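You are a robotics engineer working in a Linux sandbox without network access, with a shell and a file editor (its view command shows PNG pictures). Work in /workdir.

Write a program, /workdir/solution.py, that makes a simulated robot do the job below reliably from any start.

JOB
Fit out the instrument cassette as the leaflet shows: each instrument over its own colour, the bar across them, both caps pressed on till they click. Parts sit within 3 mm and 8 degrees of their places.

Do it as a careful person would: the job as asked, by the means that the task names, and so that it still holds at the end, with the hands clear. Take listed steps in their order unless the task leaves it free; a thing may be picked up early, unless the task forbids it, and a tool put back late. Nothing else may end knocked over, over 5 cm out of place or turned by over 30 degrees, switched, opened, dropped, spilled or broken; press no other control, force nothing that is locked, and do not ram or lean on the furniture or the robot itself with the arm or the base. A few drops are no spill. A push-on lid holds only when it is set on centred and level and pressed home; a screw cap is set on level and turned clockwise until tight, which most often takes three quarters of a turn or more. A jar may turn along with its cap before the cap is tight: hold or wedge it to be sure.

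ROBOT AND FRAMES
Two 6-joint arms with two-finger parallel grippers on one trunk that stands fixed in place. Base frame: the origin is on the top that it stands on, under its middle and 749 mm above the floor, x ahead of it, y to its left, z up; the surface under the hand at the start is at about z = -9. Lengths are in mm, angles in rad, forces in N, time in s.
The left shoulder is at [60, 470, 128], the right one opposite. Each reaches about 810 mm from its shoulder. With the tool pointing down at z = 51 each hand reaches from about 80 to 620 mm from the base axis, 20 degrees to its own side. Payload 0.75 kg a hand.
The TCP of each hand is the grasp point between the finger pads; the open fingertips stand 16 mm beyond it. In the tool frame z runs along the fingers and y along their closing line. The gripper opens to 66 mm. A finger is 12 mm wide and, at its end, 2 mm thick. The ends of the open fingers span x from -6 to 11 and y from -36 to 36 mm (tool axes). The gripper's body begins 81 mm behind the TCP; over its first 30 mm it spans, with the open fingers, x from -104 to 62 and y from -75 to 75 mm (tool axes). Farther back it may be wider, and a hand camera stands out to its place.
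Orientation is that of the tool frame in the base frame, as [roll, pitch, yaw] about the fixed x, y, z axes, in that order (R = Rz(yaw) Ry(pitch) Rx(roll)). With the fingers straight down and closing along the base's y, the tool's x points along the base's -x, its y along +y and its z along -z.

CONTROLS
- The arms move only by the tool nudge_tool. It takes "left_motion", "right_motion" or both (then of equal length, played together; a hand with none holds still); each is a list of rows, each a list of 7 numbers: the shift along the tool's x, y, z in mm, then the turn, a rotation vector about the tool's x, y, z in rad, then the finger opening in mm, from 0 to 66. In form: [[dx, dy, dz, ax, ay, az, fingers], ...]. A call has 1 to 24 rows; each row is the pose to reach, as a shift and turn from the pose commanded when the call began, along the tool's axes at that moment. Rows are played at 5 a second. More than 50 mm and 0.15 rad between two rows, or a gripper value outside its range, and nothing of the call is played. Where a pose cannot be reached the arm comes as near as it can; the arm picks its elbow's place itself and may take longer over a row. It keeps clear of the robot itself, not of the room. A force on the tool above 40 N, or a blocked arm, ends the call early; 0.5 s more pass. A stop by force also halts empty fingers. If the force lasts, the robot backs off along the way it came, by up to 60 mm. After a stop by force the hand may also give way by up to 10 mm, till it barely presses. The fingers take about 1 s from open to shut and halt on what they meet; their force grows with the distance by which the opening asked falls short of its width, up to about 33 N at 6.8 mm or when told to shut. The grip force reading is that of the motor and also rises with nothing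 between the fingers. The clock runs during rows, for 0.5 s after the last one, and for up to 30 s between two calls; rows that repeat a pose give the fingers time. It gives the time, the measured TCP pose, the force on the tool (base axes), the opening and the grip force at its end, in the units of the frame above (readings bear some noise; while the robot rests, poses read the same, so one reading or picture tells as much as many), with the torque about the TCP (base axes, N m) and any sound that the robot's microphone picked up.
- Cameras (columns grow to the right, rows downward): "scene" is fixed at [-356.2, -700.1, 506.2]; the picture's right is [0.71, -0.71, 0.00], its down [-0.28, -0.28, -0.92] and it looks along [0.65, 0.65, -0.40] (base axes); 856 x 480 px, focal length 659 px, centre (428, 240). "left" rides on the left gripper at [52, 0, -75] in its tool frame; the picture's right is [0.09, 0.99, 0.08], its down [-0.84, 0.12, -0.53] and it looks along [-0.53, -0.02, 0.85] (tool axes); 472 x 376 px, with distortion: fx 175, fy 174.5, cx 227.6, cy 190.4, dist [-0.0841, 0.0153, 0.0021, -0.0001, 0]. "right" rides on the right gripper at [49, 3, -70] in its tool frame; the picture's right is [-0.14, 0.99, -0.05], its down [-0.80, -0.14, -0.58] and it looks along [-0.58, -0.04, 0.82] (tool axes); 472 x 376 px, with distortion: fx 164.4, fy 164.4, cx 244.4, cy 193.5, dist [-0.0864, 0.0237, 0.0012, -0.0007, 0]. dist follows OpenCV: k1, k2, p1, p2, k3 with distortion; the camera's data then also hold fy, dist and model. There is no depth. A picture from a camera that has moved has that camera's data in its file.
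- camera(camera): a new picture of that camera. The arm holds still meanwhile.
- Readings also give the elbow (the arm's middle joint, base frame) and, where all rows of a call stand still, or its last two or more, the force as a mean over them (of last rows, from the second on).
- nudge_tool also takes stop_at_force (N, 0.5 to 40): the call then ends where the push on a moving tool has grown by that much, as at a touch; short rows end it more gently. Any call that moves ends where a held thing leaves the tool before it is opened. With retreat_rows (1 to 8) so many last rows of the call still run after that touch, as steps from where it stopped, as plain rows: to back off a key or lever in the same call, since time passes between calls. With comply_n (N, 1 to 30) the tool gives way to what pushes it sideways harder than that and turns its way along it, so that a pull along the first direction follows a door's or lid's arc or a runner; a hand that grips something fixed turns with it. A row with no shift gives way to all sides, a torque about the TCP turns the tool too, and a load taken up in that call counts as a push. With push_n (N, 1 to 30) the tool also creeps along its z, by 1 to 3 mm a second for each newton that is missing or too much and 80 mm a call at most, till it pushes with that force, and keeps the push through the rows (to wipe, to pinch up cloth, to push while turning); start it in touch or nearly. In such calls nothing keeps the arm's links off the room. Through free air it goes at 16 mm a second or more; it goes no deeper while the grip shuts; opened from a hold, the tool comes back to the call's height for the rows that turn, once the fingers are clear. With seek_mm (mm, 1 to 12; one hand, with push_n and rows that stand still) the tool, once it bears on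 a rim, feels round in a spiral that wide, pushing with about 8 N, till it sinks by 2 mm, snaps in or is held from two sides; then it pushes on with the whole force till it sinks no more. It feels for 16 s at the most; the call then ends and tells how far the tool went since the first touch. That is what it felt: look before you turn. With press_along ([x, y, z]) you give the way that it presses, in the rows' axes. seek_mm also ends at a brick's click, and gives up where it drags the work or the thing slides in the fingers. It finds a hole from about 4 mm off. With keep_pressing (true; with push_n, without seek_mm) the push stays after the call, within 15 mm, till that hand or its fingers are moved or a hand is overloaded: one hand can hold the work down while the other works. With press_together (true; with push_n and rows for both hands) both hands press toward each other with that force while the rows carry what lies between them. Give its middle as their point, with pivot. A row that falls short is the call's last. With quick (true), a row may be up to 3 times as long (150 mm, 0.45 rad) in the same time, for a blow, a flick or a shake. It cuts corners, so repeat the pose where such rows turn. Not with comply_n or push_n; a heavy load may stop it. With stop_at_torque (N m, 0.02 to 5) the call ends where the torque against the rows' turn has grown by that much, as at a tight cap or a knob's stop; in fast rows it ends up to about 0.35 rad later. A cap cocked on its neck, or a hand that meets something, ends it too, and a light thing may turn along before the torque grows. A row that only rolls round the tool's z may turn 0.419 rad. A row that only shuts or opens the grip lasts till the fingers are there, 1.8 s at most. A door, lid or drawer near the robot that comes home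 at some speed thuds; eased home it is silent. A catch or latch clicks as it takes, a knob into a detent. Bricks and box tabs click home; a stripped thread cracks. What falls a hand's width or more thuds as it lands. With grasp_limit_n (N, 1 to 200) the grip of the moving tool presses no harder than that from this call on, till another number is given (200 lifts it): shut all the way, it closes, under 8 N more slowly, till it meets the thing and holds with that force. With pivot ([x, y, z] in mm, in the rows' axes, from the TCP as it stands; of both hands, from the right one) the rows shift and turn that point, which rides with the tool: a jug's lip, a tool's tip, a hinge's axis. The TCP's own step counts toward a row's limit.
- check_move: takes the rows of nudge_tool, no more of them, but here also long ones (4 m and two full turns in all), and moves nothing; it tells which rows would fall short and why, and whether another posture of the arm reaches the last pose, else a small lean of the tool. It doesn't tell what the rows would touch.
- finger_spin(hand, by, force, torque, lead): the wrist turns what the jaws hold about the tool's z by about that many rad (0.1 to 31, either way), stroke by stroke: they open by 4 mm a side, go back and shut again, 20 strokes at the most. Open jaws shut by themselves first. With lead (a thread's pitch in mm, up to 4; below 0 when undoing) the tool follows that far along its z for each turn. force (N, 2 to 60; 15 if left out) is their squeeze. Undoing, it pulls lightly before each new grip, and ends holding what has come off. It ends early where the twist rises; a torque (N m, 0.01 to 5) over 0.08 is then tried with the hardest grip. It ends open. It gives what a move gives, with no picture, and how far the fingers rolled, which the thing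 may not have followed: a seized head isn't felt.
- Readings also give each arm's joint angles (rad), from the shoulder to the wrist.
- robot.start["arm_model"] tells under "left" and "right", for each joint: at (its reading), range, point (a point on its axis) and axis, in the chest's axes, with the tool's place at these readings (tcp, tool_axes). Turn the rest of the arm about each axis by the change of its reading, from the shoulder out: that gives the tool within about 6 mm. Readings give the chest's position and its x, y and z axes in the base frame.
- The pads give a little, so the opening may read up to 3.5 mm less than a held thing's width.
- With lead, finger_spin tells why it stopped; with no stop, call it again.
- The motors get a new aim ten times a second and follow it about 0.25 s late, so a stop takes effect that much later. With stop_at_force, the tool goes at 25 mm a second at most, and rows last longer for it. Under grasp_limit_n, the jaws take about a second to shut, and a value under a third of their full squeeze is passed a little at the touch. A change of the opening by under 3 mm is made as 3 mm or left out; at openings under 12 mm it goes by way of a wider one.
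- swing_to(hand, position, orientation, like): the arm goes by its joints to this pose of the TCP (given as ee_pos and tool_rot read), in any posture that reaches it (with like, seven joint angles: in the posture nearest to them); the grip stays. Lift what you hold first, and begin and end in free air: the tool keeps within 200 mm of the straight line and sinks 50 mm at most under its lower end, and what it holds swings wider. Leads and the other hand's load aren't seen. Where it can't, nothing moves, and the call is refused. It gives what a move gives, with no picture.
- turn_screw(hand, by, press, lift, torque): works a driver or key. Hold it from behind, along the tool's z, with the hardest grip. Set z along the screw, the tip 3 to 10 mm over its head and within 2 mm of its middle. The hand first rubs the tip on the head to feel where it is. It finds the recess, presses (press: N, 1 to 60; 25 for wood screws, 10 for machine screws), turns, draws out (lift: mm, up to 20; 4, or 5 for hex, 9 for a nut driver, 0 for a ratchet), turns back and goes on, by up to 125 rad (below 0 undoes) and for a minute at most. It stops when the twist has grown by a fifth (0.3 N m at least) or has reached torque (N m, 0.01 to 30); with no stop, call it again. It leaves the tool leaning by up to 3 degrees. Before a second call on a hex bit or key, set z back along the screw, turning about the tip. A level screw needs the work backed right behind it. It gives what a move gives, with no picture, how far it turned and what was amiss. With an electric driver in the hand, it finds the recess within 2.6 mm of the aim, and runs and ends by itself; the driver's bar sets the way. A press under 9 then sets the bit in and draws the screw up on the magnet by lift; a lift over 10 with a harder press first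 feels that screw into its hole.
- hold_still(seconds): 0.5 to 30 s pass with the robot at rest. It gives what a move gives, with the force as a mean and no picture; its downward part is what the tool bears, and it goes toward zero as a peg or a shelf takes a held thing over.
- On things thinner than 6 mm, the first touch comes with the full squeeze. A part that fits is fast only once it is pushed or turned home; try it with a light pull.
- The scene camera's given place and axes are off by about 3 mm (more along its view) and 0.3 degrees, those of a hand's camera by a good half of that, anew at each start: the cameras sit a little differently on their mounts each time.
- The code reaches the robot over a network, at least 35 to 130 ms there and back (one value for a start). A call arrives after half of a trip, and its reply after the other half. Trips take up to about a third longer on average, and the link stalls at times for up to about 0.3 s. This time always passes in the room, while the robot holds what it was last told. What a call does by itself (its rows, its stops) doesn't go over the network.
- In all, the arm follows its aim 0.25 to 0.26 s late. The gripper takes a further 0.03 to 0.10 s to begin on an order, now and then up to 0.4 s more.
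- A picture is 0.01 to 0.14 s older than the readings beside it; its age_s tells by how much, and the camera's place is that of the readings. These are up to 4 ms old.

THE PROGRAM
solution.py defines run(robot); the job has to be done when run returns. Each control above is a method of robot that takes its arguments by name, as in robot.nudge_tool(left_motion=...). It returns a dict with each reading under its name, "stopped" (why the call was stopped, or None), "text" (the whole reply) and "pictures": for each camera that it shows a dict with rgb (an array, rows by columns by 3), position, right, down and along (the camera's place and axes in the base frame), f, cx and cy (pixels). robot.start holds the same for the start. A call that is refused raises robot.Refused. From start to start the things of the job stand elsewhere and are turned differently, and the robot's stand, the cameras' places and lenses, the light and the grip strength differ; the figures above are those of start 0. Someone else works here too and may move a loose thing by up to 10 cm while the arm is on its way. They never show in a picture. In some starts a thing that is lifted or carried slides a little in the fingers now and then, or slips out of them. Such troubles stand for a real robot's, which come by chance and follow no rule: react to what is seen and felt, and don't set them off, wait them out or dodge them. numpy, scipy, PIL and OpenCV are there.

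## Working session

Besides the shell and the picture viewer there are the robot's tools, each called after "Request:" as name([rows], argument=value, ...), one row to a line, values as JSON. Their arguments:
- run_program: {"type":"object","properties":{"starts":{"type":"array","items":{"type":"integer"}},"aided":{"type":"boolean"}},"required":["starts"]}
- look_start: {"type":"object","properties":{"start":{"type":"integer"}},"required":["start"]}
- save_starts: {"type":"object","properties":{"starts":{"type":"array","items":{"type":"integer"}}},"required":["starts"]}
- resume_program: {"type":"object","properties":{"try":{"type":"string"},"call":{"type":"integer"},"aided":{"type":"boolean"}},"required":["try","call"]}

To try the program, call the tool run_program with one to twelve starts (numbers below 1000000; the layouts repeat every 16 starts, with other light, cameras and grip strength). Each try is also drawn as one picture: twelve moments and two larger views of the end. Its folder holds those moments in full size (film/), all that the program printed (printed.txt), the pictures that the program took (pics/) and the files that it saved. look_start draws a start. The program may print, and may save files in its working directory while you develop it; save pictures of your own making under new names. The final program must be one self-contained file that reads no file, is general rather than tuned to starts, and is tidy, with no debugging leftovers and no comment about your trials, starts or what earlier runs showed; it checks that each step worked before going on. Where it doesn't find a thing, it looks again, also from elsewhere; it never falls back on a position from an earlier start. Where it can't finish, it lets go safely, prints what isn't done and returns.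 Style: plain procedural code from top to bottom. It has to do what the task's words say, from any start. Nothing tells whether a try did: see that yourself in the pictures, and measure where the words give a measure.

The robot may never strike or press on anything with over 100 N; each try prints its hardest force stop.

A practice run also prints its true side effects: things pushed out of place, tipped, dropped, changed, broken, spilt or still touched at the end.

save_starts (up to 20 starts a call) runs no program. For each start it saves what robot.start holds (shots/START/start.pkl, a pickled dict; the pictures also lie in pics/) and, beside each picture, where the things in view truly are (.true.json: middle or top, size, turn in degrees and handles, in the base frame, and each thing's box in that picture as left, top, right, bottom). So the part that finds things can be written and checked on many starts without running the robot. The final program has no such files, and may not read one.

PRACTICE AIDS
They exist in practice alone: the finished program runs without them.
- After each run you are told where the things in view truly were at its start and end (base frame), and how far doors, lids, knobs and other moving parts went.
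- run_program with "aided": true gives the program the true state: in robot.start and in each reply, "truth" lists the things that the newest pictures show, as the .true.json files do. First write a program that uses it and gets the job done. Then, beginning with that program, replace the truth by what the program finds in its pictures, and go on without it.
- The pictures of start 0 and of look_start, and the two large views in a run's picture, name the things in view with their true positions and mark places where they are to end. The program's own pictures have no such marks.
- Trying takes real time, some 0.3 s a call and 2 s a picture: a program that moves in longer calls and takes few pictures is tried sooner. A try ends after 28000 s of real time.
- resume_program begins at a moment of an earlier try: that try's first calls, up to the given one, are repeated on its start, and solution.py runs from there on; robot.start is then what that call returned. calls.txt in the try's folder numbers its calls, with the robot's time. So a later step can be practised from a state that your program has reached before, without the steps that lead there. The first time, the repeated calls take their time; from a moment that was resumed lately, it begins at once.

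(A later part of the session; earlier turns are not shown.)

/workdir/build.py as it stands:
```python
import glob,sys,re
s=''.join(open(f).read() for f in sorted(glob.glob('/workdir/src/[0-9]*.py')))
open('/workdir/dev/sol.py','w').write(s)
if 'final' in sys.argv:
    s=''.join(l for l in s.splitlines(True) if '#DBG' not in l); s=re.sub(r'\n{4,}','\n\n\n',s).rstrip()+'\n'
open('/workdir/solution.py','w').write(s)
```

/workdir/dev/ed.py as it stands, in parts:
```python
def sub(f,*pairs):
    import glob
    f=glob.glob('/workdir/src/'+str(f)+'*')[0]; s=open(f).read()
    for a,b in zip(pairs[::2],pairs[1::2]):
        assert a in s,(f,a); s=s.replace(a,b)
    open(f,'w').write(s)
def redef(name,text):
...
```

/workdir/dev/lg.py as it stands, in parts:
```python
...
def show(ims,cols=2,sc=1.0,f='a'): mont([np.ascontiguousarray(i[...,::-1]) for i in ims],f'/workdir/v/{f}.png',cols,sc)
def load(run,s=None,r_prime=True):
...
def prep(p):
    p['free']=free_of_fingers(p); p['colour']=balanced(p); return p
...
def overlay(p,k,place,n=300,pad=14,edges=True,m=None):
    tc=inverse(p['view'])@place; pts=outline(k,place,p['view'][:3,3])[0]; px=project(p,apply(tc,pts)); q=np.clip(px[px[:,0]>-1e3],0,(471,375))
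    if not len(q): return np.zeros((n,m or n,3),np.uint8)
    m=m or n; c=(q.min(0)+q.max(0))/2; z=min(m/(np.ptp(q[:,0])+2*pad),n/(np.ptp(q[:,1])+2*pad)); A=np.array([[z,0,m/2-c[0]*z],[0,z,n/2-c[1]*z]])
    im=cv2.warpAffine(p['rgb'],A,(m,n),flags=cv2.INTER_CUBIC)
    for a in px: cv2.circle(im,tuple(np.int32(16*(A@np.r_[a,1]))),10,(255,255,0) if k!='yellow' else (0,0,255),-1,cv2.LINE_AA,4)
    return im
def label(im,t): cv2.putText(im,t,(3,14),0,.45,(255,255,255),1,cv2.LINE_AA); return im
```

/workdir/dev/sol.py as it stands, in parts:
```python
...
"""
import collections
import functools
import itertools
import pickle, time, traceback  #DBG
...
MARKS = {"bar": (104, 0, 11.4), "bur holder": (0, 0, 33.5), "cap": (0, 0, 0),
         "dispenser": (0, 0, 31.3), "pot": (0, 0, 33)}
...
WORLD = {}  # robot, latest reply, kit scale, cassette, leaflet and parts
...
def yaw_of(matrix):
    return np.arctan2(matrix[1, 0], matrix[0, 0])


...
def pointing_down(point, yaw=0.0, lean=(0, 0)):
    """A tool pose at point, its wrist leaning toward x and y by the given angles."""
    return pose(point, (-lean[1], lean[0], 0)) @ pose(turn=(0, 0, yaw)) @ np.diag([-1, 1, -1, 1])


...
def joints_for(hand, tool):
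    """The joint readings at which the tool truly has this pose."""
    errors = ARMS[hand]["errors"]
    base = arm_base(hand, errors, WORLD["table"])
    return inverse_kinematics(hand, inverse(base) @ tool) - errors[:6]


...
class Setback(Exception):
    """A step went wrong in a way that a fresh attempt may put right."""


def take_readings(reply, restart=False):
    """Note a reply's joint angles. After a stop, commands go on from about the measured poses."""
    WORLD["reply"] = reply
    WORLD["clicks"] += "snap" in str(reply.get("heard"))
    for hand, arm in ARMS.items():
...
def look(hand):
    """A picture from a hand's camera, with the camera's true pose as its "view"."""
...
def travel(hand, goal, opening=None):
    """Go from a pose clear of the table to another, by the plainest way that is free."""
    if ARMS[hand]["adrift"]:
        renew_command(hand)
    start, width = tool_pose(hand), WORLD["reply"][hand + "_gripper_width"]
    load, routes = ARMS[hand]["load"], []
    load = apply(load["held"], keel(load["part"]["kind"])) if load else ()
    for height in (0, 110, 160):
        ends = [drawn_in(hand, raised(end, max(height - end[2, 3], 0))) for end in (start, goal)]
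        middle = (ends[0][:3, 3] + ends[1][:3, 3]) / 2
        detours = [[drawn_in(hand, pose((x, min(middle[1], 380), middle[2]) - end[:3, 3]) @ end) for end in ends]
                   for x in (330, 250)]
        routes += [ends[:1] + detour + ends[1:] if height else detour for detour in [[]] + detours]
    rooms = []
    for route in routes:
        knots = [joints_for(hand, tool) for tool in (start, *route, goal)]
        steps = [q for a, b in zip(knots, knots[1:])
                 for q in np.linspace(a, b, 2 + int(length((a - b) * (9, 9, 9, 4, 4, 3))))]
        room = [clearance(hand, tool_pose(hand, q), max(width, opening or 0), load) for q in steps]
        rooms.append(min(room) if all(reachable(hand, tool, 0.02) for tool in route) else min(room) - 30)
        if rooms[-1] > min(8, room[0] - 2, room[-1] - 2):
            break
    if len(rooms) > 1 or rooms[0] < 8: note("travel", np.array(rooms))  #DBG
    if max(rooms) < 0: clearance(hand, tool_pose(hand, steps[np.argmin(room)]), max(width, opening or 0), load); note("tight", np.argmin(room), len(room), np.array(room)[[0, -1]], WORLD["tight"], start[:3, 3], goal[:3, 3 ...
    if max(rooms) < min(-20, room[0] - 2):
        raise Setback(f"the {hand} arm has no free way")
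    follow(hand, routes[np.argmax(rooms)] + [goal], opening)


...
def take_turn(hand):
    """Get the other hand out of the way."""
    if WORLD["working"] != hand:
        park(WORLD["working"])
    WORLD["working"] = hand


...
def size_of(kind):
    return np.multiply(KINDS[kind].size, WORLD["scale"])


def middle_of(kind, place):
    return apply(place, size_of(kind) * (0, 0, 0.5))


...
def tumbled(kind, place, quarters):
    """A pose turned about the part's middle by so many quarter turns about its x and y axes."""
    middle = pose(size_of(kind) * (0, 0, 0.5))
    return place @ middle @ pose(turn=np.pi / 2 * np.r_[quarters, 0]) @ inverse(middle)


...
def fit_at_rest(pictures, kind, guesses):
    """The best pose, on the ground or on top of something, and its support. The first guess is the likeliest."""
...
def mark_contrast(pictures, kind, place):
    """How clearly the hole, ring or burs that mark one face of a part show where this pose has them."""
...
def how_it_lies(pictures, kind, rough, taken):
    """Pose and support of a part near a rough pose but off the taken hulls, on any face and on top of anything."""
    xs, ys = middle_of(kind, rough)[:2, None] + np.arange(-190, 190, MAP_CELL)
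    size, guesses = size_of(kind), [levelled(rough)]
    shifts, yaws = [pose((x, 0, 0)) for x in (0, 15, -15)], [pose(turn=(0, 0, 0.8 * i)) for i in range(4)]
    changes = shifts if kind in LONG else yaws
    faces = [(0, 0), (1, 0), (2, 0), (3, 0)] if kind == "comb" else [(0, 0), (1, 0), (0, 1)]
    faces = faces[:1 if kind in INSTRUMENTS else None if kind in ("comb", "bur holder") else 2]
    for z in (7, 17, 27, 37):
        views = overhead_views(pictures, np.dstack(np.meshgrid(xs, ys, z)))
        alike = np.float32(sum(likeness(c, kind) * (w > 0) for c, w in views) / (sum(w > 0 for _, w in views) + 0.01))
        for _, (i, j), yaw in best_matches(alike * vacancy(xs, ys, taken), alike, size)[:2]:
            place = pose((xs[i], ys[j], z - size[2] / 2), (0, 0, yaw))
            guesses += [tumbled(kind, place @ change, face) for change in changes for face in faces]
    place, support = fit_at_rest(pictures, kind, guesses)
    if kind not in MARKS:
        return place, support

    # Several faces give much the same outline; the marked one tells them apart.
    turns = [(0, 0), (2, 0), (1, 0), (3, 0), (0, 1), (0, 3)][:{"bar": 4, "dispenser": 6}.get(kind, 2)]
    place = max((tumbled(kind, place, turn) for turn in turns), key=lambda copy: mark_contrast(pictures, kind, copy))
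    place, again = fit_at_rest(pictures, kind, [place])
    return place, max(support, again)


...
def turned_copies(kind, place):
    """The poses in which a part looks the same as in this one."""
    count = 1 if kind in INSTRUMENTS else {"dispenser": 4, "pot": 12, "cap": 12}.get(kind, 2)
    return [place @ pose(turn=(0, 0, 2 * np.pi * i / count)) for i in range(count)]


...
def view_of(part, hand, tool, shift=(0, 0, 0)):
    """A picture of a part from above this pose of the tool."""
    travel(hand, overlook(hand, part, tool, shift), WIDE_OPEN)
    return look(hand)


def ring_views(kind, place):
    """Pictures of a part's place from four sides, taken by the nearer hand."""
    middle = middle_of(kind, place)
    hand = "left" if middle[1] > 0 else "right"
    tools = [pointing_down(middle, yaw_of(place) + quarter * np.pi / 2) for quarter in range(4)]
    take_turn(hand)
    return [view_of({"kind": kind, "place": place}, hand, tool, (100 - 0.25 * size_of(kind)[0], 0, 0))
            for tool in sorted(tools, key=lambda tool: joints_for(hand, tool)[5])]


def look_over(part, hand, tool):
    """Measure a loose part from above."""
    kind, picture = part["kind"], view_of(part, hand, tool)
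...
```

View /workdir/v/a.png

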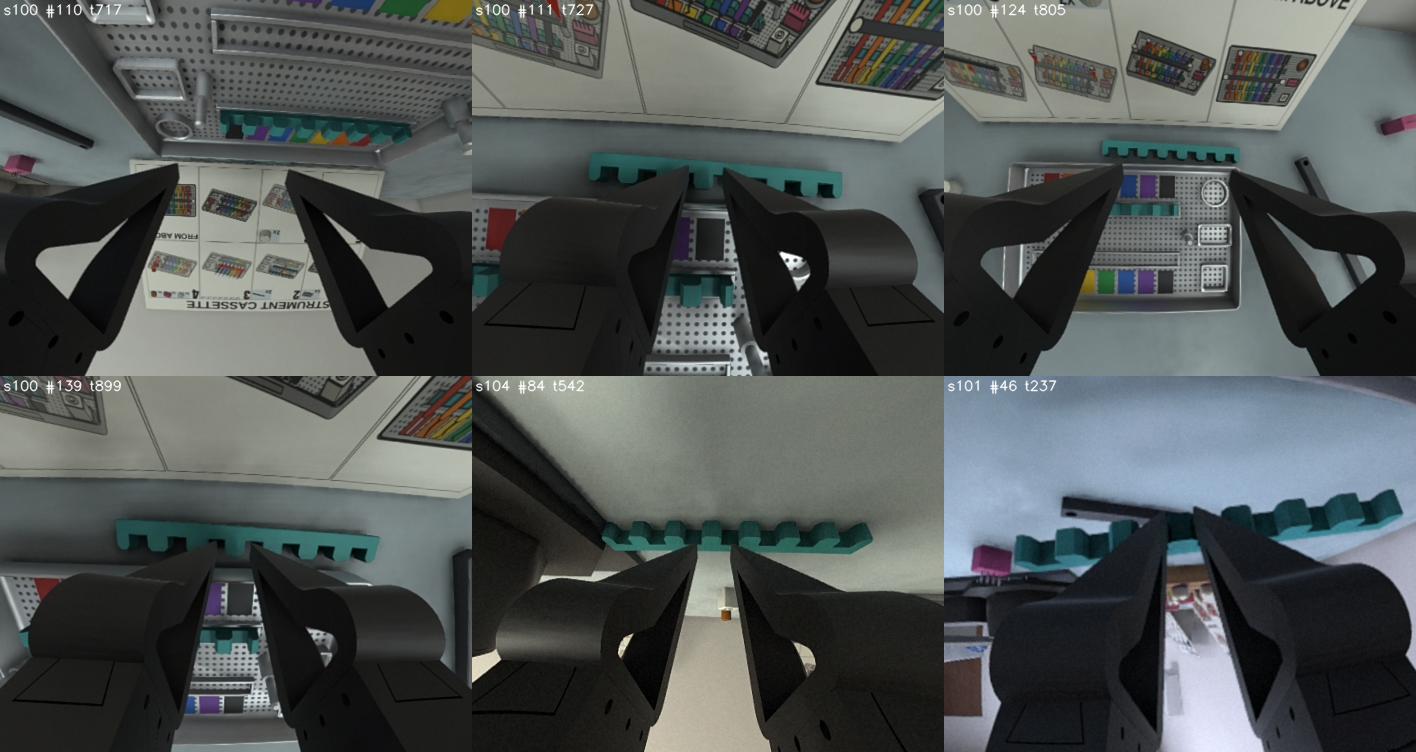

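```bash
cd /workdir && cat dev/s6.py && cat dev/ed.py && grep -n "def upright" -A4 src/*.py && grep -n "def levelled" -A8 src/*.py
```

```text
from lg import *
import re
ims=[]
for d in sorted(glob.glob('/workdir/runs/043_*')):
    r,s=map(int,re.findall(r'(\d+)_start(\d+)',d)[0])
    L,P=load(r,s)
    F=[e for e in L if e[0]=='fit' and e[2]=='bar' and e[4]=='lies']
    for k in range(0,min(len(F),12),4):
        pics=[prep(P[e[1]]) for e in F[k:k+4]]; place=F[k][3]
        t=[t for p in pics for t in p['truth'] if 'hold-down' in t['name']][-1]
        print(s,F[k][1],'truth z',t['centre'][2]-WORLD['table'].round(1),'| fit',middle_of('bar',place)[2].round(1),place[2,:3],np.array([mark_contrast(pics,'bar',tumbled('bar',place,q)) for q in [(0,0),(2,0),(1,0),(3,0)]]))
        if (s,k) in ((106,0),(100,4),(99,0)): ims+=[label(overlay(p,'bar',place,n=330,m=380),'%d #%d'%(s,p['id'])) for p in pics]
show(ims,4)
def sub(f,*pairs):
    import glob
    f=glob.glob('/workdir/src/'+str(f)+'*')[0]; s=open(f).read()
    for a,b in zip(pairs[::2],pairs[1::2]):
        assert a in s,(f,a); s=s.replace(a,b)
    open(f,'w').write(s)
def redef(name,text):
    import glob,re
    for f in glob.glob('/workdir/src/[0-9]*.py'):
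        s=open(f).read(); m=re.search(r'^def %s\(.*?(?=^\S|\Z)'%name,s[:],re.S|re.M)
        if m:
            m=re.compile(r'^def %s\(.*?\n(?=\S|\Z)'%name,re.S|re.M).search(s)
            open(f,'w').write(s[:m.start()]+(text.strip('\n')+'\n\n\n' if text else '')+s[m.end():]); return
    assert 0,name
src/10_geometry.py:39:def upright(matrix):
src/10_geometry.py-40-    return matrix[2, 2] > 0.9
src/10_geometry.py-41-
src/10_geometry.py-42-
src/10_geometry.py-43-def tips_of(tool):
--
src/65_plan.py:69:def upright_options(part):
src/65_plan.py-70-    """Ways to come at an upright part: cost, the tool's pose on it before and after gripping, width, gap.
src/65_plan.py-71-
src/65_plan.py-72-    A part that is not a rod tips to follow fingers that lean sideways.
src/65_plan.py-73-    """
src/10_geometry.py:35:def levelled(matrix):
src/10_geometry.py-36-    return pose(matrix[:3, 3], (0, 0, yaw_of(matrix)))
src/10_geometry.py-37-
src/10_geometry.py-38-
src/10_geometry.py-39-def upright(matrix):
src/10_geometry.py-40-    return matrix[2, 2] > 0.9
src/10_geometry.py-41-
src/10_geometry.py-42-
src/10_geometry.py-43-def tips_of(tool):
```

```bash
cd /workdir/dev && cat > s6.py <<'E'
from lg import *
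import re
ims=[]
for d in sorted(glob.glob('/workdir/runs/043_*')):
    r,s=map(int,re.findall(r'(\d+)_start(\d+)',d)[0])
    L,P=load(r,s)
    F=[e for e in L if e[0]=='fit' and e[2]=='bar' and e[4]=='lies']
    for k in range(0,min(len(F),12),4):
        pics=[prep(P[e[1]]) for e in F[k:k+4]]; place=F[k][3]
        t=[t for p in pics for t in p['truth'] or [] if 'hold-down' in t['name']]
        print(s,F[k][1],'truth z',t and t[-1]['centre'][2]-WORLD['table'].round(1),'| fit',middle_of('bar',place)[2].round(1),place[2,:3],np.array([mark_contrast(pics,'bar',tumbled('bar',c,q)) for c in turned_copies('bar',place) for q in [(0,0),(2,0),(1,0),(3,0)]]),
          np.array([fit_at_rest(pics,'bar',[tumbled('bar',place,q)])[1] for q in [(0,0),(1,0)]]))
        if (s,k) in ((106,0),(100,4),(99,0)): ims+=[label(overlay(p,'bar',place,n=330,m=380),'%d #%d'%(s,p['id'])) for p in pics]
show(ims,4)
E
python3 s6.py
```

```text
100 172 truth z 6.8 | fit 8.1 [-0. -1. -0.] [0.82 0.57 0.17 0.   0.76 0.92 0.   0.2 ] [0.96 0.71]
100 179 truth z 6.8 | fit 7.3 [-0.02  0.    1.  ] [0.33 0.   0.   0.   0.3  0.   0.   0.  ] [0.64 0.82]
100 186 truth z 6.8 | fit 7.7 [-0.01  0.    1.  ] [0.34 0.   0.   0.   0.33 0.   0.   0.  ] [0.65 0.93]
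101 86 truth z 5.3 | fit 5.3 [-0.  0.  1.] [1.08 0.   0.36 0.   0.99 0.   0.   0.41] [0.94 0.52]
101 94 truth z 5.3 | fit 5.2 [-0. -0.  1.] [1.06 0.   0.46 0.   0.91 0.   0.16 0.  ] [0.92 0.62]
102 95 truth z 4.9 | fit 5.6 [0. 0. 1.] [0.8  0.   0.   0.   0.83 0.   0.   0.  ] [0.94 0.66]
102 108 truth z 28.9 | fit 36.1 [-0.  0.  1.] [0.25 0.   0.   0.   0.18 0.   0.   0.  ] [0.63 0.73]
103 81 truth z 5.5 | fit 5.9 [0. 0. 1.] [1.06 0.   0.   0.41 1.35 0.   0.   0.53] [0.98 0.66]
103 94 truth z 32.5 | fit 37.1 [-0. -0.  1.] [0.24 0.   0.   0.   0.36 0.   0.79 0.  ] [0.54 0.6 ]
104 110 truth z 5.8 | fit 5.8 [-0. -0.  1.] [1.12 0.   0.   0.   1.46 0.   0.24 0.  ] [0.89 0.65]
105 109 truth z 5.7 | fit 5.3 [-0. -0.  1.] [0.89 0.   0.34 0.   0.9  0.   0.27 0.  ] [0.98 0.69]
106 118 truth z 5.8 | fit 5.7 [-0. -0.  1.] [0.88 0.   0.   0.   0.77 0.   0.   0.  ] [0.96 0.6 ]
106 126 truth z 7.8 | fit 6.4 [-0.  0.  1.] [0.39 0.   0.   0.   0.23 0.   0.   0.  ] [0.6  0.93]
106 133 truth z 7.8 | fit 7.9 [-0.  0.  1.] [0.32 0.   0.   0.   0.25 0.   0.   0.  ] [0.57 0.94]
108 80 truth z 5.9 | fit 5.6 [-0. -0.  1.] [1.3  0.   0.47 0.   1.32 0.   0.19 0.38] [0.95 0.69]
96 79 truth z 5.300000000000001 | fit 5.7 [-0. -0.  1.] [0.79 0.   0.   0.   0.95 0.   0.   0.  ] [0.87 0.62]
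96 86 truth z 5.300000000000001 | fit 5.8 [0. 0. 1.] [0.97 0.   0.   0.   0.9  0.   0.44 0.  ] [0.9  0.64]
97 96 truth z [] | fit 5.9 [0. 0. 1.] [1.28 0.   0.   0.43 1.56 0.   0.   0.35] [0.99 0.67]
98 88 truth z 5.1 | fit 5.7 [0. 0. 1.] [1.15 0.   0.09 0.   1.35 0.   0.33 0.  ] [0.99 0.7 ]
98 101 truth z 30.1 | fit 33.6 [-0.01 -0.    1.  ] [0.97 0.   0.   0.   0.69 0.   0.   0.  ] [0.69 0.65]
98 116 truth z 30.1 | fit 34.2 [ 0.01 -0.    1.  ] [0.23 0.   0.   0.   0.56 0.   0.   0.  ] [0.6  0.74]
99 88 truth z 6.5 | fit 6.1 [-0. -0.  1.] [1.33 0.   0.42 0.   0.89 0.   0.22 0.  ] [0.99 0.69]
99 101 truth z 32.5 | fit 37.3 [-0.01  0.    1.  ] [0.24 0.   0.   0.   0.39 0.   0.   0.  ] [0.6  0.72]
```

View /workdir/v/a.png

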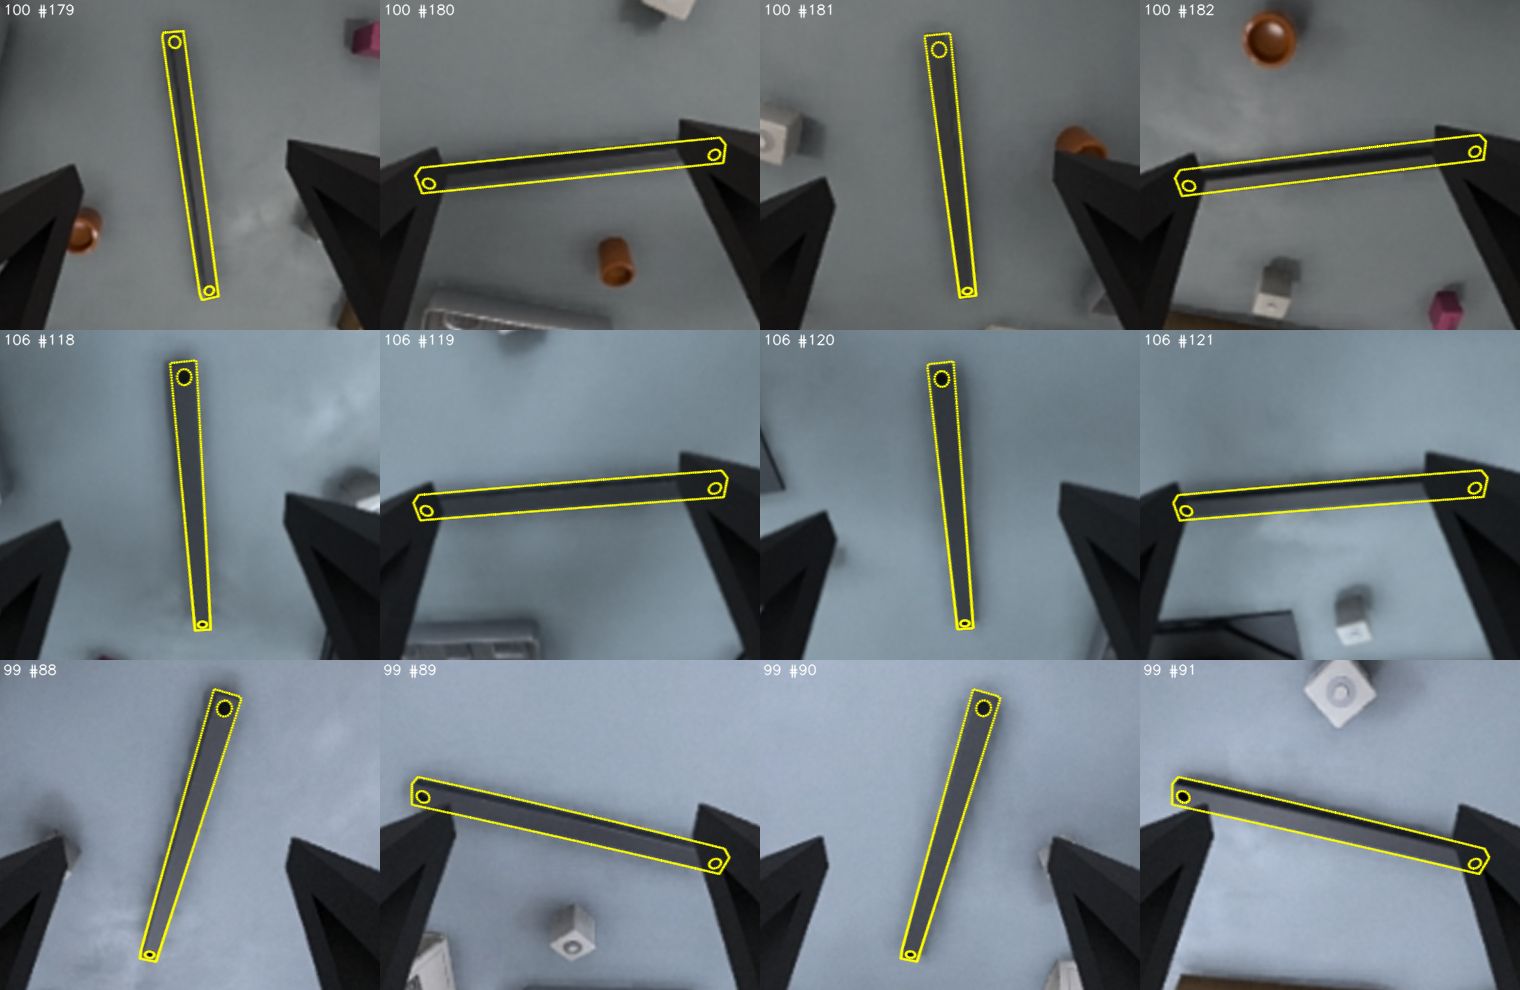

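```bash
cd /workdir && python3 - <<'E'
import sys; sys.path.insert(0,'/workdir/dev')
from ed import *
sub('60','''    if kind not in MARKS:
        return place, support
''','''    if kind not in MARKS or kind == "bar" and support > 0.78:
        return place, support
''')
redef('ring_views','''
def ring_views(kind, place):
    """Pictures of a part's place from those of its four sides that the nearer hand can get to."""
    middle, pictures = middle_of(kind, place), []
    hand, shift = "left" if middle[1] > 0 else "right", (100 - 0.25 * size_of(kind)[0], 0, 0)
    tools = [pointing_down(middle, yaw_of(place) + quarter * np.pi / 2) for quarter in range(4)]
    take_turn(hand)
    for tool in sorted(tools, key=lambda tool: joints_for(hand, tool)[5]):
        with contextlib.suppress(NoWay):
            pictures.append(view_of({"kind": kind, "place": place}, hand, tool, shift))
    return pictures or [look(hand)]
''')
sub('00','import collections\n','import collections\nimport contextlib\n')
sub('20','''may put right."""

''','''may put right."""


class NoWay(Setback):
    """A move was not begun, as something is in its way."""

''')
sub('50','raise Setback(f"the {hand} arm has no free way")','raise NoWay(f"the {hand} arm has no free way")')
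E
python3 build.py && grep -n "SETBACK" runs/043_start97/notes.txt | head -5; grep -n "SETBACK" runs/043_start106/notes.txt | head -8;  grep -n "SETBACK" runs/043_start100/notes.txt | tail -16 | head -5
```

```text
75:195 SETBACK test drop
80:210 SETBACK the left arm has no free way
85:227 SETBACK the left arm has no free way
90:244 SETBACK the left arm has no free way
95:261 SETBACK the left arm has no free way
75:188 SETBACK test drop
97:314 SETBACK the left arm stopped: stopped in row 9 (left hand): the held thing left the tool; the commanded pose is now the measured one
134:495 SETBACK the left arm stopped: stopped in row 9 (left hand): the held thing left the tool; the commanded pose is now the measured one
176:661 SETBACK test drop
205:749 SETBACK the right arm stopped: stopped in row 7 (right hand): the held thing left the tool; the commanded pose is now the measured one
217:805 SETBACK test drop
227:848 SETBACK the fingers missed the bar
237:895 SETBACK the fingers missed the bar
247:907 SETBACK the fingers did not get round the comb
260:962 SETBACK the fingers did not get round the comb
318:1136 SETBACK test drop
325:1224 SETBACK the bar has moved
335:1267 SETBACK the fingers missed the bar
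```

Request:
run_program(starts=[97,100,106,101,104,107,93,94,95,90], aided=true)

```text
start 97: the program ran to its end; ended at 959 s after 500 calls; force stops 0; side effects: none; picture: runs/044_start97/film.png
truly, at the start (base frame, mm): instrument comb middle [97.0, 139.0, 1.0], turned 24.0 degrees; instrument comb middle [210.0, -183.0, 1.0], turned 34.0 degrees; red mirror middle [276.0, 499.0, 10.0], turned -89.0 degrees; orange probe middle [276.0, 540.0, 10.0], turned -89.0 degrees; yellow explorer middle [283.0, 292.0, 10.0], turned 91.0 degrees; green scaler middle [281.0, 332.0, 10.0], turned -89.0 degrees; blue plugger middle [279.0, 416.0, 10.0], turned -89.0 degrees; purple burnisher middle [281.0, 375.0, 10.0], turned -89.0 degrees; black excavator middle [278.0, 458.0, 10.0], turned -89.0 degrees; dappen pot middle [146.0, -39.0, 7.0], turned 90.0 degrees; bur holder middle [69.0, -224.0, 11.0], turned -45.0 degrees; pellet dispenser middle [304.0, -250.0, 7.0], turned -59.0 degrees; hold-down bar middle [210.0, -107.0, -4.0], turned 12.0 degrees; bar cap middle [385.0, 607.0, -2.0], turned 96.0 degrees; bar cap middle [142.0, 579.0, -2.0], turned 1.0 degrees; model premolar middle [395.0, -491.0, 20.0], turned -84.0 degrees
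truly, at the end (base frame, mm): instrument comb middle [341.0, 127.0, 5.0], turned -84.0 degrees; instrument comb middle [274.0, 120.0, 5.0], turned -84.0 degrees; red mirror middle [276.0, 499.0, 10.0], turned -89.0 degrees; orange probe middle [276.0, 540.0, 10.0], turned -89.0 degrees; yellow explorer middle [283.0, 292.0, 10.0], turned 91.0 degrees; green scaler middle [281.0, 332.0, 10.0], turned -89.0 degrees; blue plugger middle [279.0, 416.0, 10.0], turned -89.0 degrees; purple burnisher middle [281.0, 375.0, 10.0], turned -89.0 degrees; black excavator middle [278.0, 458.0, 10.0], turned -89.0 degrees; dappen pot middle [146.0, -39.0, 7.0], turned 90.0 degrees; bur holder middle [69.0, -224.0, 11.0], turned -45.0 degrees; pellet dispenser middle [304.0, -250.0, 7.0], turned -59.0 degrees; hold-down bar middle [307.0, 124.0, 23.0], turned -84.0 degrees; bar cap middle [385.0, 607.0, -2.0], turned 96.0 degrees; model molar middle [340.0, -442.0, 19.0], turned -84.0 degrees; model premolar middle [290.0, -448.0, 20.0], turned -84.0 degrees
194 Trying again: test drop
357 Trying again: test drop
512 Trying again: test drop
The cassette is fitted out.

start 100: the program ran to its end; ended at 1681 s after 598 calls; force stops 0; side effects: none; picture: runs/044_start100/film.png
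truly, at the start (base frame, mm): instrument comb middle [472.0, 12.0, 9.0], turned 89.0 degrees; instrument comb middle [133.0, -9.0, 9.0], turned 93.0 degrees; red mirror middle [278.0, 406.0, 18.0], turned -109.0 degrees; orange probe middle [252.0, 329.0, 18.0], turned -109.0 degrees; yellow explorer middle [239.0, 290.0, 18.0], turned 71.0 degrees; green scaler middle [292.0, 444.0, 18.0], turned -109.0 degrees; blue plugger middle [319.0, 520.0, 18.0], turned -109.0 degrees; purple burnisher middle [266.0, 366.0, 18.0], turned -109.0 degrees; black excavator middle [305.0, 482.0, 18.0], turned -109.0 degrees; dappen pot middle [297.0, -167.0, 15.0], turned 92.0 degrees; bur holder middle [524.0, -360.0, 19.0], turned 105.0 degrees; pellet dispenser middle [353.0, -372.0, 15.0], turned -91.0 degrees; hold-down bar middle [362.0, -236.0, 5.0], turned 29.0 degrees; bar cap middle [521.0, 540.0, 6.0], turned 24.0 degrees; bar cap middle [402.0, 309.0, 6.0], turned 106.0 degrees; instrument cassette middle [350.0, 64.0, 22.0], turned -89.0 degrees
truly, at the end (base frame, mm): instrument comb middle [437.0, 259.0, 5.0], turned 102.0 degrees; instrument comb middle [382.0, 91.0, 13.0], turned -89.0 degrees; red mirror middle [278.0, 406.0, 18.0], turned -109.0 degrees; orange probe middle [252.0, 329.0, 18.0], turned -109.0 degrees; yellow explorer middle [239.0, 290.0, 18.0], turned 71.0 degrees; green scaler middle [292.0, 444.0, 18.0], turned -109.0 degrees; blue plugger middle [319.0, 520.0, 18.0], turned -109.0 degrees; purple burnisher middle [266.0, 366.0, 18.0], turned -109.0 degrees; black excavator middle [305.0, 482.0, 18.0], turned -109.0 degrees; dappen pot middle [297.0, -167.0, 15.0], turned 92.0 degrees; bur holder middle [524.0, -360.0, 19.0],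 turned 105.0 degrees; pellet dispenser middle [353.0, -372.0, 15.0], turned -91.0 degrees; hold-down bar middle [349.0, 91.0, 30.0], turned -89.0 degrees; bar cap middle [521.0, 540.0, 6.0], turned 24.0 degrees; bar cap middle [402.0, 309.0, 6.0], turned 106.0 degrees; model molar middle [329.0, -472.0, 30.0], turned -89.0 degrees
190 Trying again: test drop
303 Trying again: test drop
387 Trying again: the comb has moved
FAILED the comb could not be fitted
1572 Trying again: test drop
1641 Trying again: the bar does not sit right
The cassette is fitted out.

start 106: the program ran to its end; ended at 1124 s after 623 calls; force stops 1, the hardest at 40 N; side effects: none; picture: runs/044_start106/film.png
truly, at the start (base frame, mm): instrument comb middle [158.0, 33.0, 5.0], turned -100.0 degrees; instrument comb middle [428.0, -380.0, 5.0], turned -89.0 degrees; red mirror middle [272.0, 324.0, 14.0], turned -118.0 degrees; orange probe middle [253.0, 289.0, 14.0], turned -118.0 degrees; yellow explorer middle [234.0, 253.0, 14.0], turned 62.0 degrees; green scaler middle [347.0, 466.0, 14.0], turned -118.0 degrees; blue plugger middle [310.0, 396.0, 14.0], turned -118.0 degrees; purple burnisher middle [329.0, 431.0, 14.0], turned -118.0 degrees; black excavator middle [291.0, 360.0, 14.0], turned -118.0 degrees; dappen pot middle [505.0, -292.0, 12.0], turned -149.0 degrees; bur holder middle [43.0, -128.0, 15.0], turned 42.0 degrees; pellet dispenser middle [224.0, -365.0, 12.0], turned 105.0 degrees; hold-down bar middle [206.0, -238.0, 1.0], turned -3.0 degrees; bar cap middle [201.0, 502.0, 3.0], turned 55.0 degrees; bar cap middle [394.0, 248.0, 3.0], turned -178.0 degrees; instrument cassette middle [354.0, 31.0, 19.0], turned -94.0 degrees
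truly, at the end (base frame, mm): instrument comb middle [389.0, 55.0, 9.0], turned 86.0 degrees; instrument comb middle [323.0, 60.0, 9.0], turned -93.0 degrees; red mirror middle [272.0, 324.0, 14.0], turned -118.0 degrees; orange probe middle [253.0, 289.0, 14.0], turned -118.0 degrees; yellow explorer middle [234.0, 253.0, 14.0], turned 62.0 degrees; green scaler middle [347.0, 466.0, 14.0], turned -118.0 degrees; blue plugger middle [310.0, 396.0, 14.0], turned -118.0 degrees; purple burnisher middle [329.0, 431.0, 14.0], turned -118.0 degrees; black excavator middle [291.0, 360.0, 14.0], turned -118.0 degrees; dappen pot middle [505.0, -292.0, 12.0], turned -149.0 degrees; bur holder middle [43.0, -128.0, 15.0], turned 42.0 degrees; pellet dispenser middle [224.0, -365.0, 12.0], turned 105.0 degrees; hold-down bar middle [356.0, 57.0, 27.0], turned -94.0 degrees; bar cap middle [201.0, 502.0, 3.0], turned 55.0 degrees; instrument rest middle [291.0, 360.0, 7.0], turned -118.0 degrees; model molar middle [320.0, -508.0, 25.0], turned -93.0 degrees
187 Trying again: test drop
354 Trying again: test drop
683 Trying again: test drop
784 Trying again: the right arm stopped: stopped in row 5 (right hand): the force on the tool passed its limit at 40 N (the readings are from after the stop); the commanded pose is now the measured one
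The cassette is fitted out.

start 101: the program ran to its end; ended at 1328 s after 852 calls; force stops 0; side effects: none; picture: runs/044_start101/film.png
truly, at the start (base frame, mm): instrument comb middle [299.0, -118.0, 2.0], turned -8.0 degrees; instrument comb middle [144.0, -6.0, 2.0], turned 83.0 degrees; red mirror middle [458.0, 403.0, 11.0], turned -113.0 degrees; orange probe middle [504.0, 511.0, 11.0], turned -113.0 degrees; yellow explorer middle [415.0, 295.0, 11.0], turned 67.0 degrees; green scaler middle [489.0, 475.0, 11.0], turned -113.0 degrees; blue plugger middle [474.0, 440.0, 11.0], turned -113.0 degrees; purple burnisher middle [445.0, 367.0, 11.0], turned -113.0 degrees; black excavator middle [429.0, 331.0, 11.0], turned -113.0 degrees; dappen pot middle [604.0, -153.0, 8.0], turned 92.0 degrees; bur holder middle [112.0, -262.0, 12.0], turned 121.0 degrees; pellet dispenser middle [281.0, -292.0, 8.0], turned -63.0 degrees; hold-down bar middle [319.0, -206.0, -2.0], turned -22.0 degrees; bar cap middle [264.0, 286.0, 0.0], turned -76.0 degrees; bar cap middle [156.0, 349.0, 0.0], turned -77.0 degrees; instrument rest middle [459.0, 403.0, 4.0], turned -113.0 degrees
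truly, at the end (base frame, mm): instrument comb middle [403.0, 119.0, 6.0], turned 89.0 degrees; instrument comb middle [339.0, 121.0, 6.0], turned -91.0 degrees; red mirror middle [458.0, 403.0, 11.0], turned -113.0 degrees; orange probe middle [504.0, 511.0, 11.0], turned -113.0 degrees; yellow explorer middle [415.0, 295.0, 11.0], turned 67.0 degrees; green scaler middle [489.0, 475.0, 11.0], turned -113.0 degrees; blue plugger middle [474.0, 440.0, 11.0], turned -113.0 degrees; purple burnisher middle [445.0, 367.0, 11.0], turned -113.0 degrees; black excavator middle [429.0, 331.0, 11.0], turned -113.0 degrees; dappen pot middle [604.0, -153.0, 8.0], turned 92.0 degrees; bur holder middle [112.0, -262.0, 12.0], turned 121.0 degrees; pellet dispenser middle [281.0, -292.0, 8.0], turned -63.0 degrees; hold-down bar middle [160.0, -21.0, 0.0], turned 90.0 degrees; bar cap middle [264.0, 286.0, 0.0], turned -76.0 degrees; bar cap middle [156.0, 349.0, 0.0], turned -77.0 degrees; model molar middle [340.0, -421.0, 23.0], turned -95.0 degrees
185 Trying again: test drop
353 Trying again: test drop
460 Trying again: test drop
596 Trying again: the bar is not where it was
630 Trying again: the bar has moved
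FAILED the bar could not be fitted
The cassette is fitted out.

start 104: the program ran to its end; ended at 725 s after 467 calls; force stops 0; side effects: none; picture: runs/044_start104/film.png
truly, at the start (base frame, mm): instrument comb middle [182.0, -7.0, 2.0], turned -82.0 degrees; instrument comb middle [130.0, -276.0, 2.0], turned -93.0 degrees; red mirror middle [376.0, 466.0, 11.0], turned 87.0 degrees; orange probe middle [367.0, 267.0, 11.0], turned 87.0 degrees; yellow explorer middle [374.0, 426.0, 11.0], turned -93.0 degrees; green scaler middle [371.0, 346.0, 11.0], turned 87.0 degrees; blue plugger middle [369.0, 307.0, 11.0], turned 87.0 degrees; purple burnisher middle [372.0, 386.0, 11.0], turned 87.0 degrees; black excavator middle [364.0, 228.0, 11.0], turned -93.0 degrees; dappen pot middle [472.0, -255.0, 8.0], turned -150.0 degrees; bur holder middle [460.0, -400.0, 12.0], turned -119.0 degrees; pellet dispenser middle [264.0, -264.0, 8.0], turned 66.0 degrees; hold-down bar middle [355.0, -206.0, -2.0], turned -4.0 degrees; bar cap middle [238.0, 168.0, 0.0], turned 29.0 degrees; bar cap middle [597.0, 368.0, 0.0], turned 17.0 degrees; instrument cassette middle [350.0, 38.0, 15.0], turned -90.0 degrees
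truly, at the end (base frame, mm): instrument comb middle [383.0, 65.0, 6.0], turned 90.0 degrees; instrument comb middle [319.0, 65.0, 6.0], turned 90.0 degrees; red mirror middle [376.0, 466.0, 11.0], turned 87.0 degrees; orange probe middle [367.0, 267.0, 11.0], turned 87.0 degrees; yellow explorer middle [374.0, 426.0, 11.0], turned -93.0 degrees; green scaler middle [371.0, 346.0, 11.0], turned 87.0 degrees; blue plugger middle [369.0, 307.0, 11.0], turned 87.0 degrees; purple burnisher middle [372.0, 386.0, 11.0], turned 87.0 degrees; black excavator middle [364.0, 228.0, 11.0], turned -93.0 degrees; dappen pot middle [472.0, -255.0, 8.0], turned -150.0 degrees; bur holder middle [460.0, -400.0, 12.0], turned -119.0 degrees; pellet dispenser middle [264.0, -264.0, 8.0], turned 66.0 degrees; hold-down bar middle [351.0, 65.0, 23.0], turned -90.0 degrees; bar cap middle [238.0, 168.0, 0.0], turned 29.0 degrees; model premolar middle [300.0, -465.0, 25.0], turned -107.0 degrees; model molar middle [354.0, -482.0, 24.0], turned -107.0 degrees
251 Trying again: test drop
480 Trying again: test drop
646 Trying again: test drop
The cassette is fitted out.

start 107: the program ran to its end; ended at 802 s after 499 calls; force stops 0; side effects: none; picture: runs/044_start107/film.png
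truly, at the start (base frame, mm): instrument comb middle [295.0, -126.0, 2.0], turned -25.0 degrees; instrument comb middle [374.0, -303.0, 2.0], turned 30.0 degrees; red mirror middle [355.0, 403.0, 11.0], turned -51.0 degrees; orange probe middle [251.0, 529.0, 11.0], turned -51.0 degrees; yellow explorer middle [406.0, 339.0, 11.0], turned -51.0 degrees; green scaler middle [380.0, 370.0, 11.0], turned -51.0 degrees; blue plugger middle [277.0, 498.0, 11.0], turned -51.0 degrees; purple burnisher middle [303.0, 467.0, 11.0], turned -51.0 degrees; black excavator middle [329.0, 434.0, 11.0], turned -51.0 degrees; dappen pot middle [203.0, 109.0, 8.0], turned -57.0 degrees; bur holder middle [622.0, -221.0, 12.0], turned -26.0 degrees; pellet dispenser middle [253.0, -327.0, 8.0], turned 45.0 degrees; hold-down bar middle [296.0, -191.0, -2.0], turned -7.0 degrees; bar cap middle [567.0, 286.0, 0.0], turned -1.0 degrees; bar cap middle [554.0, 511.0, 0.0], turned 177.0 degrees; model molar middle [387.0, -467.0, 19.0], turned -92.0 degrees
truly, at the end (base frame, mm): instrument comb middle [417.0, 97.0, 6.0], turned 88.0 degrees; instrument comb middle [351.0, 100.0, 6.0], turned -92.0 degrees; red mirror middle [355.0, 403.0, 11.0], turned -51.0 degrees; orange probe middle [251.0, 529.0, 11.0], turned -51.0 degrees; yellow explorer middle [406.0, 339.0, 11.0], turned -51.0 degrees; green scaler middle [380.0, 370.0, 11.0], turned -51.0 degrees; blue plugger middle [277.0, 498.0, 11.0], turned -51.0 degrees; purple burnisher middle [303.0, 467.0, 11.0], turned -51.0 degrees; black excavator middle [329.0, 434.0, 11.0], turned -51.0 degrees; dappen pot middle [203.0, 109.0, 8.0], turned -57.0 degrees; bur holder middle [622.0, -221.0, 12.0], turned -26.0 degrees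; pellet dispenser middle [253.0, -327.0, 8.0], turned 45.0 degrees; hold-down bar middle [384.0, 98.0, 24.0], turned -92.0 degrees; bar cap middle [554.0, 511.0, 0.0], turned 177.0 degrees; model premolar middle [290.0, -463.0, 20.0], turned -92.0 degrees; model molar middle [339.0, -465.0, 19.0], turned -92.0 degrees
182 Trying again: the comb has moved
246 Trying again: test drop
421 Trying again: test drop
603 Trying again: test drop
671 Trying again: the bar does not sit right
734 Trying again: the bar does not sit right
The cassette is fitted out.

start 93: the program ran to its end; ended at 1773 s after 925 calls; force stops 0; side effects: none; picture: runs/044_start93/film.png
truly, at the start (base frame, mm): instrument comb middle [349.0, -184.0, 4.0], turned -15.0 degrees; instrument comb middle [353.0, -432.0, 4.0], turned -18.0 degrees; red mirror middle [341.0, 346.0, 13.0], turned -125.0 degrees; orange probe middle [431.0, 478.0, 13.0], turned -124.0 degrees; yellow explorer middle [296.0, 280.0, 13.0], turned -124.0 degrees; green scaler middle [386.0, 412.0, 13.0], turned -124.0 degrees; blue plugger middle [318.0, 313.0, 13.0], turned -124.0 degrees; purple burnisher middle [409.0, 445.0, 13.0], turned -124.0 degrees; black excavator middle [363.0, 379.0, 13.0], turned -124.0 degrees; dappen pot middle [108.0, -341.0, 11.0], turned -108.0 degrees; bur holder middle [567.0, -333.0, 14.0], turned -18.0 degrees; pellet dispenser middle [222.0, -69.0, 11.0], turned 11.0 degrees; hold-down bar middle [399.0, -287.0, 0.0], turned -33.0 degrees; bar cap middle [230.0, 91.0, 2.0], turned 115.0 degrees; bar cap middle [552.0, 241.0, 2.0], turned 65.0 degrees; instrument cassette middle [403.0, 17.0, 17.0], turned -99.0 degrees
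truly, at the end (base frame, mm): instrument comb middle [376.0, 50.0, 8.0], turned 81.0 degrees; instrument comb middle [440.0, 39.0, 8.0], turned 81.0 degrees; red mirror middle [341.0, 346.0, 13.0], turned -125.0 degrees; orange probe middle [431.0, 478.0, 13.0], turned -124.0 degrees; yellow explorer middle [296.0, 280.0, 13.0], turned -124.0 degrees; green scaler middle [386.0, 412.0, 13.0], turned -124.0 degrees; blue plugger middle [318.0, 313.0, 13.0], turned -124.0 degrees; purple burnisher middle [409.0, 445.0, 13.0], turned -124.0 degrees; black excavator middle [363.0, 379.0, 13.0], turned -124.0 degrees; dappen pot middle [108.0, -341.0, 11.0], turned -108.0 degrees; bur holder middle [567.0, -333.0, 14.0], turned -18.0 degrees; pellet dispenser middle [240.0, -122.0, 11.0], turned 10.0 degrees; hold-down bar middle [408.0, 44.0, 26.0], turned -99.0 degrees; bar cap middle [230.0, 91.0, 2.0], turned 115.0 degrees; bar cap middle [552.0, 241.0, 2.0], turned 65.0 degrees; instrument rest middle [363.0, 379.0, 6.0], turned -124.0 degrees
188 Trying again: test drop
241 Trying again: the fingers did not get round the comb
421 Trying again: test drop
585 Trying again: test drop
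675 Trying again: the bar has moved
1053 Trying again: the bar has moved
1138 Trying again: the bar has moved
The cassette is fitted out.

start 94: the program ran to its end; ended at 627 s after 446 calls; force stops 0; side effects: none; picture: runs/044_start94/film.png
truly, at the start (base frame, mm): instrument comb middle [167.0, -26.0, 9.0], turned 107.0 degrees; instrument comb middle [366.0, -92.0, 9.0], turned 24.0 degrees; red mirror middle [395.0, 436.0, 18.0], turned -84.0 degrees; orange probe middle [379.0, 593.0, 18.0], turned -84.0 degrees; yellow explorer middle [401.0, 357.0, 18.0], turned 96.0 degrees; green scaler middle [398.0, 396.0, 18.0], turned -84.0 degrees; blue plugger middle [387.0, 516.0, 18.0], turned -84.0 degrees; purple burnisher middle [383.0, 554.0, 18.0], turned -84.0 degrees; black excavator middle [391.0, 475.0, 18.0], turned -84.0 degrees; dappen pot middle [505.0, -172.0, 15.0], turned 161.0 degrees; bur holder middle [395.0, -305.0, 19.0], turned -176.0 degrees; pellet dispenser middle [513.0, -262.0, 15.0], turned 112.0 degrees; hold-down bar middle [337.0, -237.0, 5.0], turned -17.0 degrees; bar cap middle [508.0, 180.0, 7.0], turned -2.0 degrees; bar cap middle [579.0, 390.0, 7.0], turned -48.0 degrees; instrument cassette middle [392.0, 109.0, 22.0], turned -92.0 degrees
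truly, at the end (base frame, mm): instrument comb middle [433.0, 189.0, 13.0], turned 75.0 degrees; instrument comb middle [372.0, 207.0, 13.0], turned -106.0 degrees; red mirror middle [395.0, 436.0, 18.0], turned -84.0 degrees; orange probe middle [379.0, 593.0, 18.0], turned -84.0 degrees; yellow explorer middle [401.0, 357.0, 18.0], turned 96.0 degrees; green scaler middle [398.0, 396.0, 18.0], turned -84.0 degrees; blue plugger middle [387.0, 516.0, 18.0], turned -84.0 degrees; purple burnisher middle [383.0, 554.0, 18.0], turned -84.0 degrees; black excavator middle [391.0, 475.0, 18.0], turned -84.0 degrees; dappen pot middle [505.0, -172.0, 15.0], turned 161.0 degrees; bur holder middle [395.0, -305.0, 19.0], turned -176.0 degrees; pellet dispenser middle [513.0, -262.0, 15.0], turned 112.0 degrees; hold-down bar middle [402.0, 198.0, 30.0], turned -106.0 degrees; bar cap middle [508.0, 180.0, 7.0], turned -2.0 degrees; bar cap middle [579.0, 390.0, 7.0], turned -48.0 degrees; model premolar middle [298.0, -426.0, 29.0], turned -92.0 degrees
187 Trying again: test drop
305 Trying again: test drop
473 Trying again: test drop
554 Trying again: the bar does not sit right
The cassette is fitted out.

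start 95: the program ran to its end; ended at 643 s after 403 calls; force stops 0; side effects: none; picture: runs/044_start95/film.png
truly, at the start (base frame, mm): instrument comb middle [118.0, -96.0, 4.0], turned -3.0 degrees; instrument comb middle [325.0, -134.0, 4.0], turned 3.0 degrees; red mirror middle [270.0, 301.0, 13.0], turned -88.0 degrees; orange probe middle [265.0, 427.0, 13.0], turned -88.0 degrees; yellow explorer middle [262.0, 509.0, 13.0], turned 92.0 degrees; green scaler middle [264.0, 468.0, 13.0], turned 92.0 degrees; blue plugger middle [267.0, 386.0, 13.0], turned -88.0 degrees; purple burnisher middle [268.0, 343.0, 13.0], turned 92.0 degrees; black excavator middle [261.0, 550.0, 13.0], turned -88.0 degrees; dappen pot middle [135.0, 56.0, 11.0], turned 155.0 degrees; bur holder middle [497.0, -224.0, 15.0], turned -153.0 degrees; pellet dispenser middle [549.0, -272.0, 11.0], turned 63.0 degrees; hold-down bar middle [235.0, -211.0, 0.0], turned -6.0 degrees; bar cap middle [374.0, 414.0, 2.0], turned 57.0 degrees; bar cap middle [415.0, 503.0, 2.0], turned -98.0 degrees; instrument cassette middle [304.0, 102.0, 18.0], turned -84.0 degrees
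truly, at the end (base frame, mm): instrument comb middle [335.0, 134.0, 8.0], turned -84.0 degrees; instrument comb middle [268.0, 127.0, 8.0], turned -84.0 degrees; red mirror middle [270.0, 301.0, 13.0], turned -88.0 degrees; orange probe middle [265.0, 427.0, 13.0], turned -88.0 degrees; yellow explorer middle [262.0, 509.0, 13.0], turned 92.0 degrees; green scaler middle [264.0, 468.0, 13.0], turned 92.0 degrees; blue plugger middle [267.0, 386.0, 13.0], turned -88.0 degrees; purple burnisher middle [268.0, 343.0, 13.0], turned 92.0 degrees; black excavator middle [261.0, 550.0, 13.0], turned -88.0 degrees; dappen pot middle [135.0, 56.0, 11.0], turned 155.0 degrees; bur holder middle [497.0, -224.0, 15.0], turned -153.0 degrees; pellet dispenser middle [549.0, -272.0, 11.0], turned 63.0 degrees; hold-down bar middle [302.0, 129.0, 26.0], turned -84.0 degrees; bar cap middle [374.0, 414.0, 2.0], turned 57.0 degrees; bar cap middle [415.0, 503.0, 2.0], turned -98.0 degrees; model molar middle [331.0, -434.0, 25.0], turned -84.0 degrees
186 Trying again: test drop
295 Trying again: test drop
395 Trying again: test drop
465 Trying again: the bar does not sit right
508 Trying again: the bar has moved
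571 Trying again: the bar does not sit right
The cassette is fitted out.

start 90: the program ran to its end; ended at 1168 s after 694 calls; force stops 0; side effects: none; picture: runs/044_start90/film.png
truly, at the start (base frame, mm): instrument comb middle [158.0, 33.0, 5.0], turned -100.0 degrees; instrument comb middle [428.0, -380.0, 5.0], turned -89.0 degrees; red mirror middle [272.0, 324.0, 14.0], turned -118.0 degrees; orange probe middle [253.0, 289.0, 14.0], turned -118.0 degrees; yellow explorer middle [234.0, 253.0, 14.0], turned 62.0 degrees; green scaler middle [347.0, 466.0, 14.0], turned -118.0 degrees; blue plugger middle [310.0, 396.0, 14.0], turned -118.0 degrees; purple burnisher middle [329.0, 431.0, 14.0], turned -118.0 degrees; black excavator middle [291.0, 360.0, 14.0], turned -118.0 degrees; dappen pot middle [505.0, -292.0, 12.0], turned -149.0 degrees; bur holder middle [43.0, -128.0, 15.0], turned 42.0 degrees; pellet dispenser middle [224.0, -365.0, 12.0], turned 105.0 degrees; hold-down bar middle [206.0, -238.0, 1.0], turned -3.0 degrees; bar cap middle [201.0, 502.0, 3.0], turned 55.0 degrees; bar cap middle [394.0, 248.0, 3.0], turned -178.0 degrees; instrument cassette middle [354.0, 31.0, 19.0], turned -94.0 degrees
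truly, at the end (base frame, mm): instrument comb middle [390.0, 54.0, 9.0], turned 87.0 degrees; instrument comb middle [324.0, 59.0, 9.0], turned -93.0 degrees; red mirror middle [272.0, 324.0, 14.0], turned -118.0 degrees; orange probe middle [253.0, 289.0, 14.0], turned -118.0 degrees; yellow explorer middle [234.0, 253.0, 14.0], turned 62.0 degrees; green scaler middle [347.0, 466.0, 14.0], turned -118.0 degrees; blue plugger middle [310.0, 396.0, 14.0], turned -118.0 degrees; purple burnisher middle [329.0, 431.0, 14.0], turned -118.0 degrees; black excavator middle [291.0, 360.0, 14.0], turned -118.0 degrees; dappen pot middle [505.0, -292.0, 12.0], turned -149.0 degrees; bur holder middle [43.0, -128.0, 15.0], turned 42.0 degrees; pellet dispenser middle [224.0, -365.0, 12.0], turned 105.0 degrees; hold-down bar middle [358.0, 57.0, 27.0], turned 87.0 degrees; bar cap middle [201.0, 502.0, 3.0], turned 55.0 degrees; bar cap middle [394.0, 248.0, 3.0], turned -178.0 degrees; instrument rest middle [291.0, 360.0, 7.0], turned -118.0 degrees
190 Trying again: test drop
406 Trying again: the left arm stopped: stopped in row 6 (left hand): the held thing left the tool; the commanded pose is now the measured one
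459 Trying again: the fingers missed the comb
588 Trying again: the left arm stopped: stopped in row 8 (left hand): the held thing left the tool; the commanded pose is now the measured one
692 Trying again: test drop
1092 Trying again: test drop
The cassette is fitted out.
```

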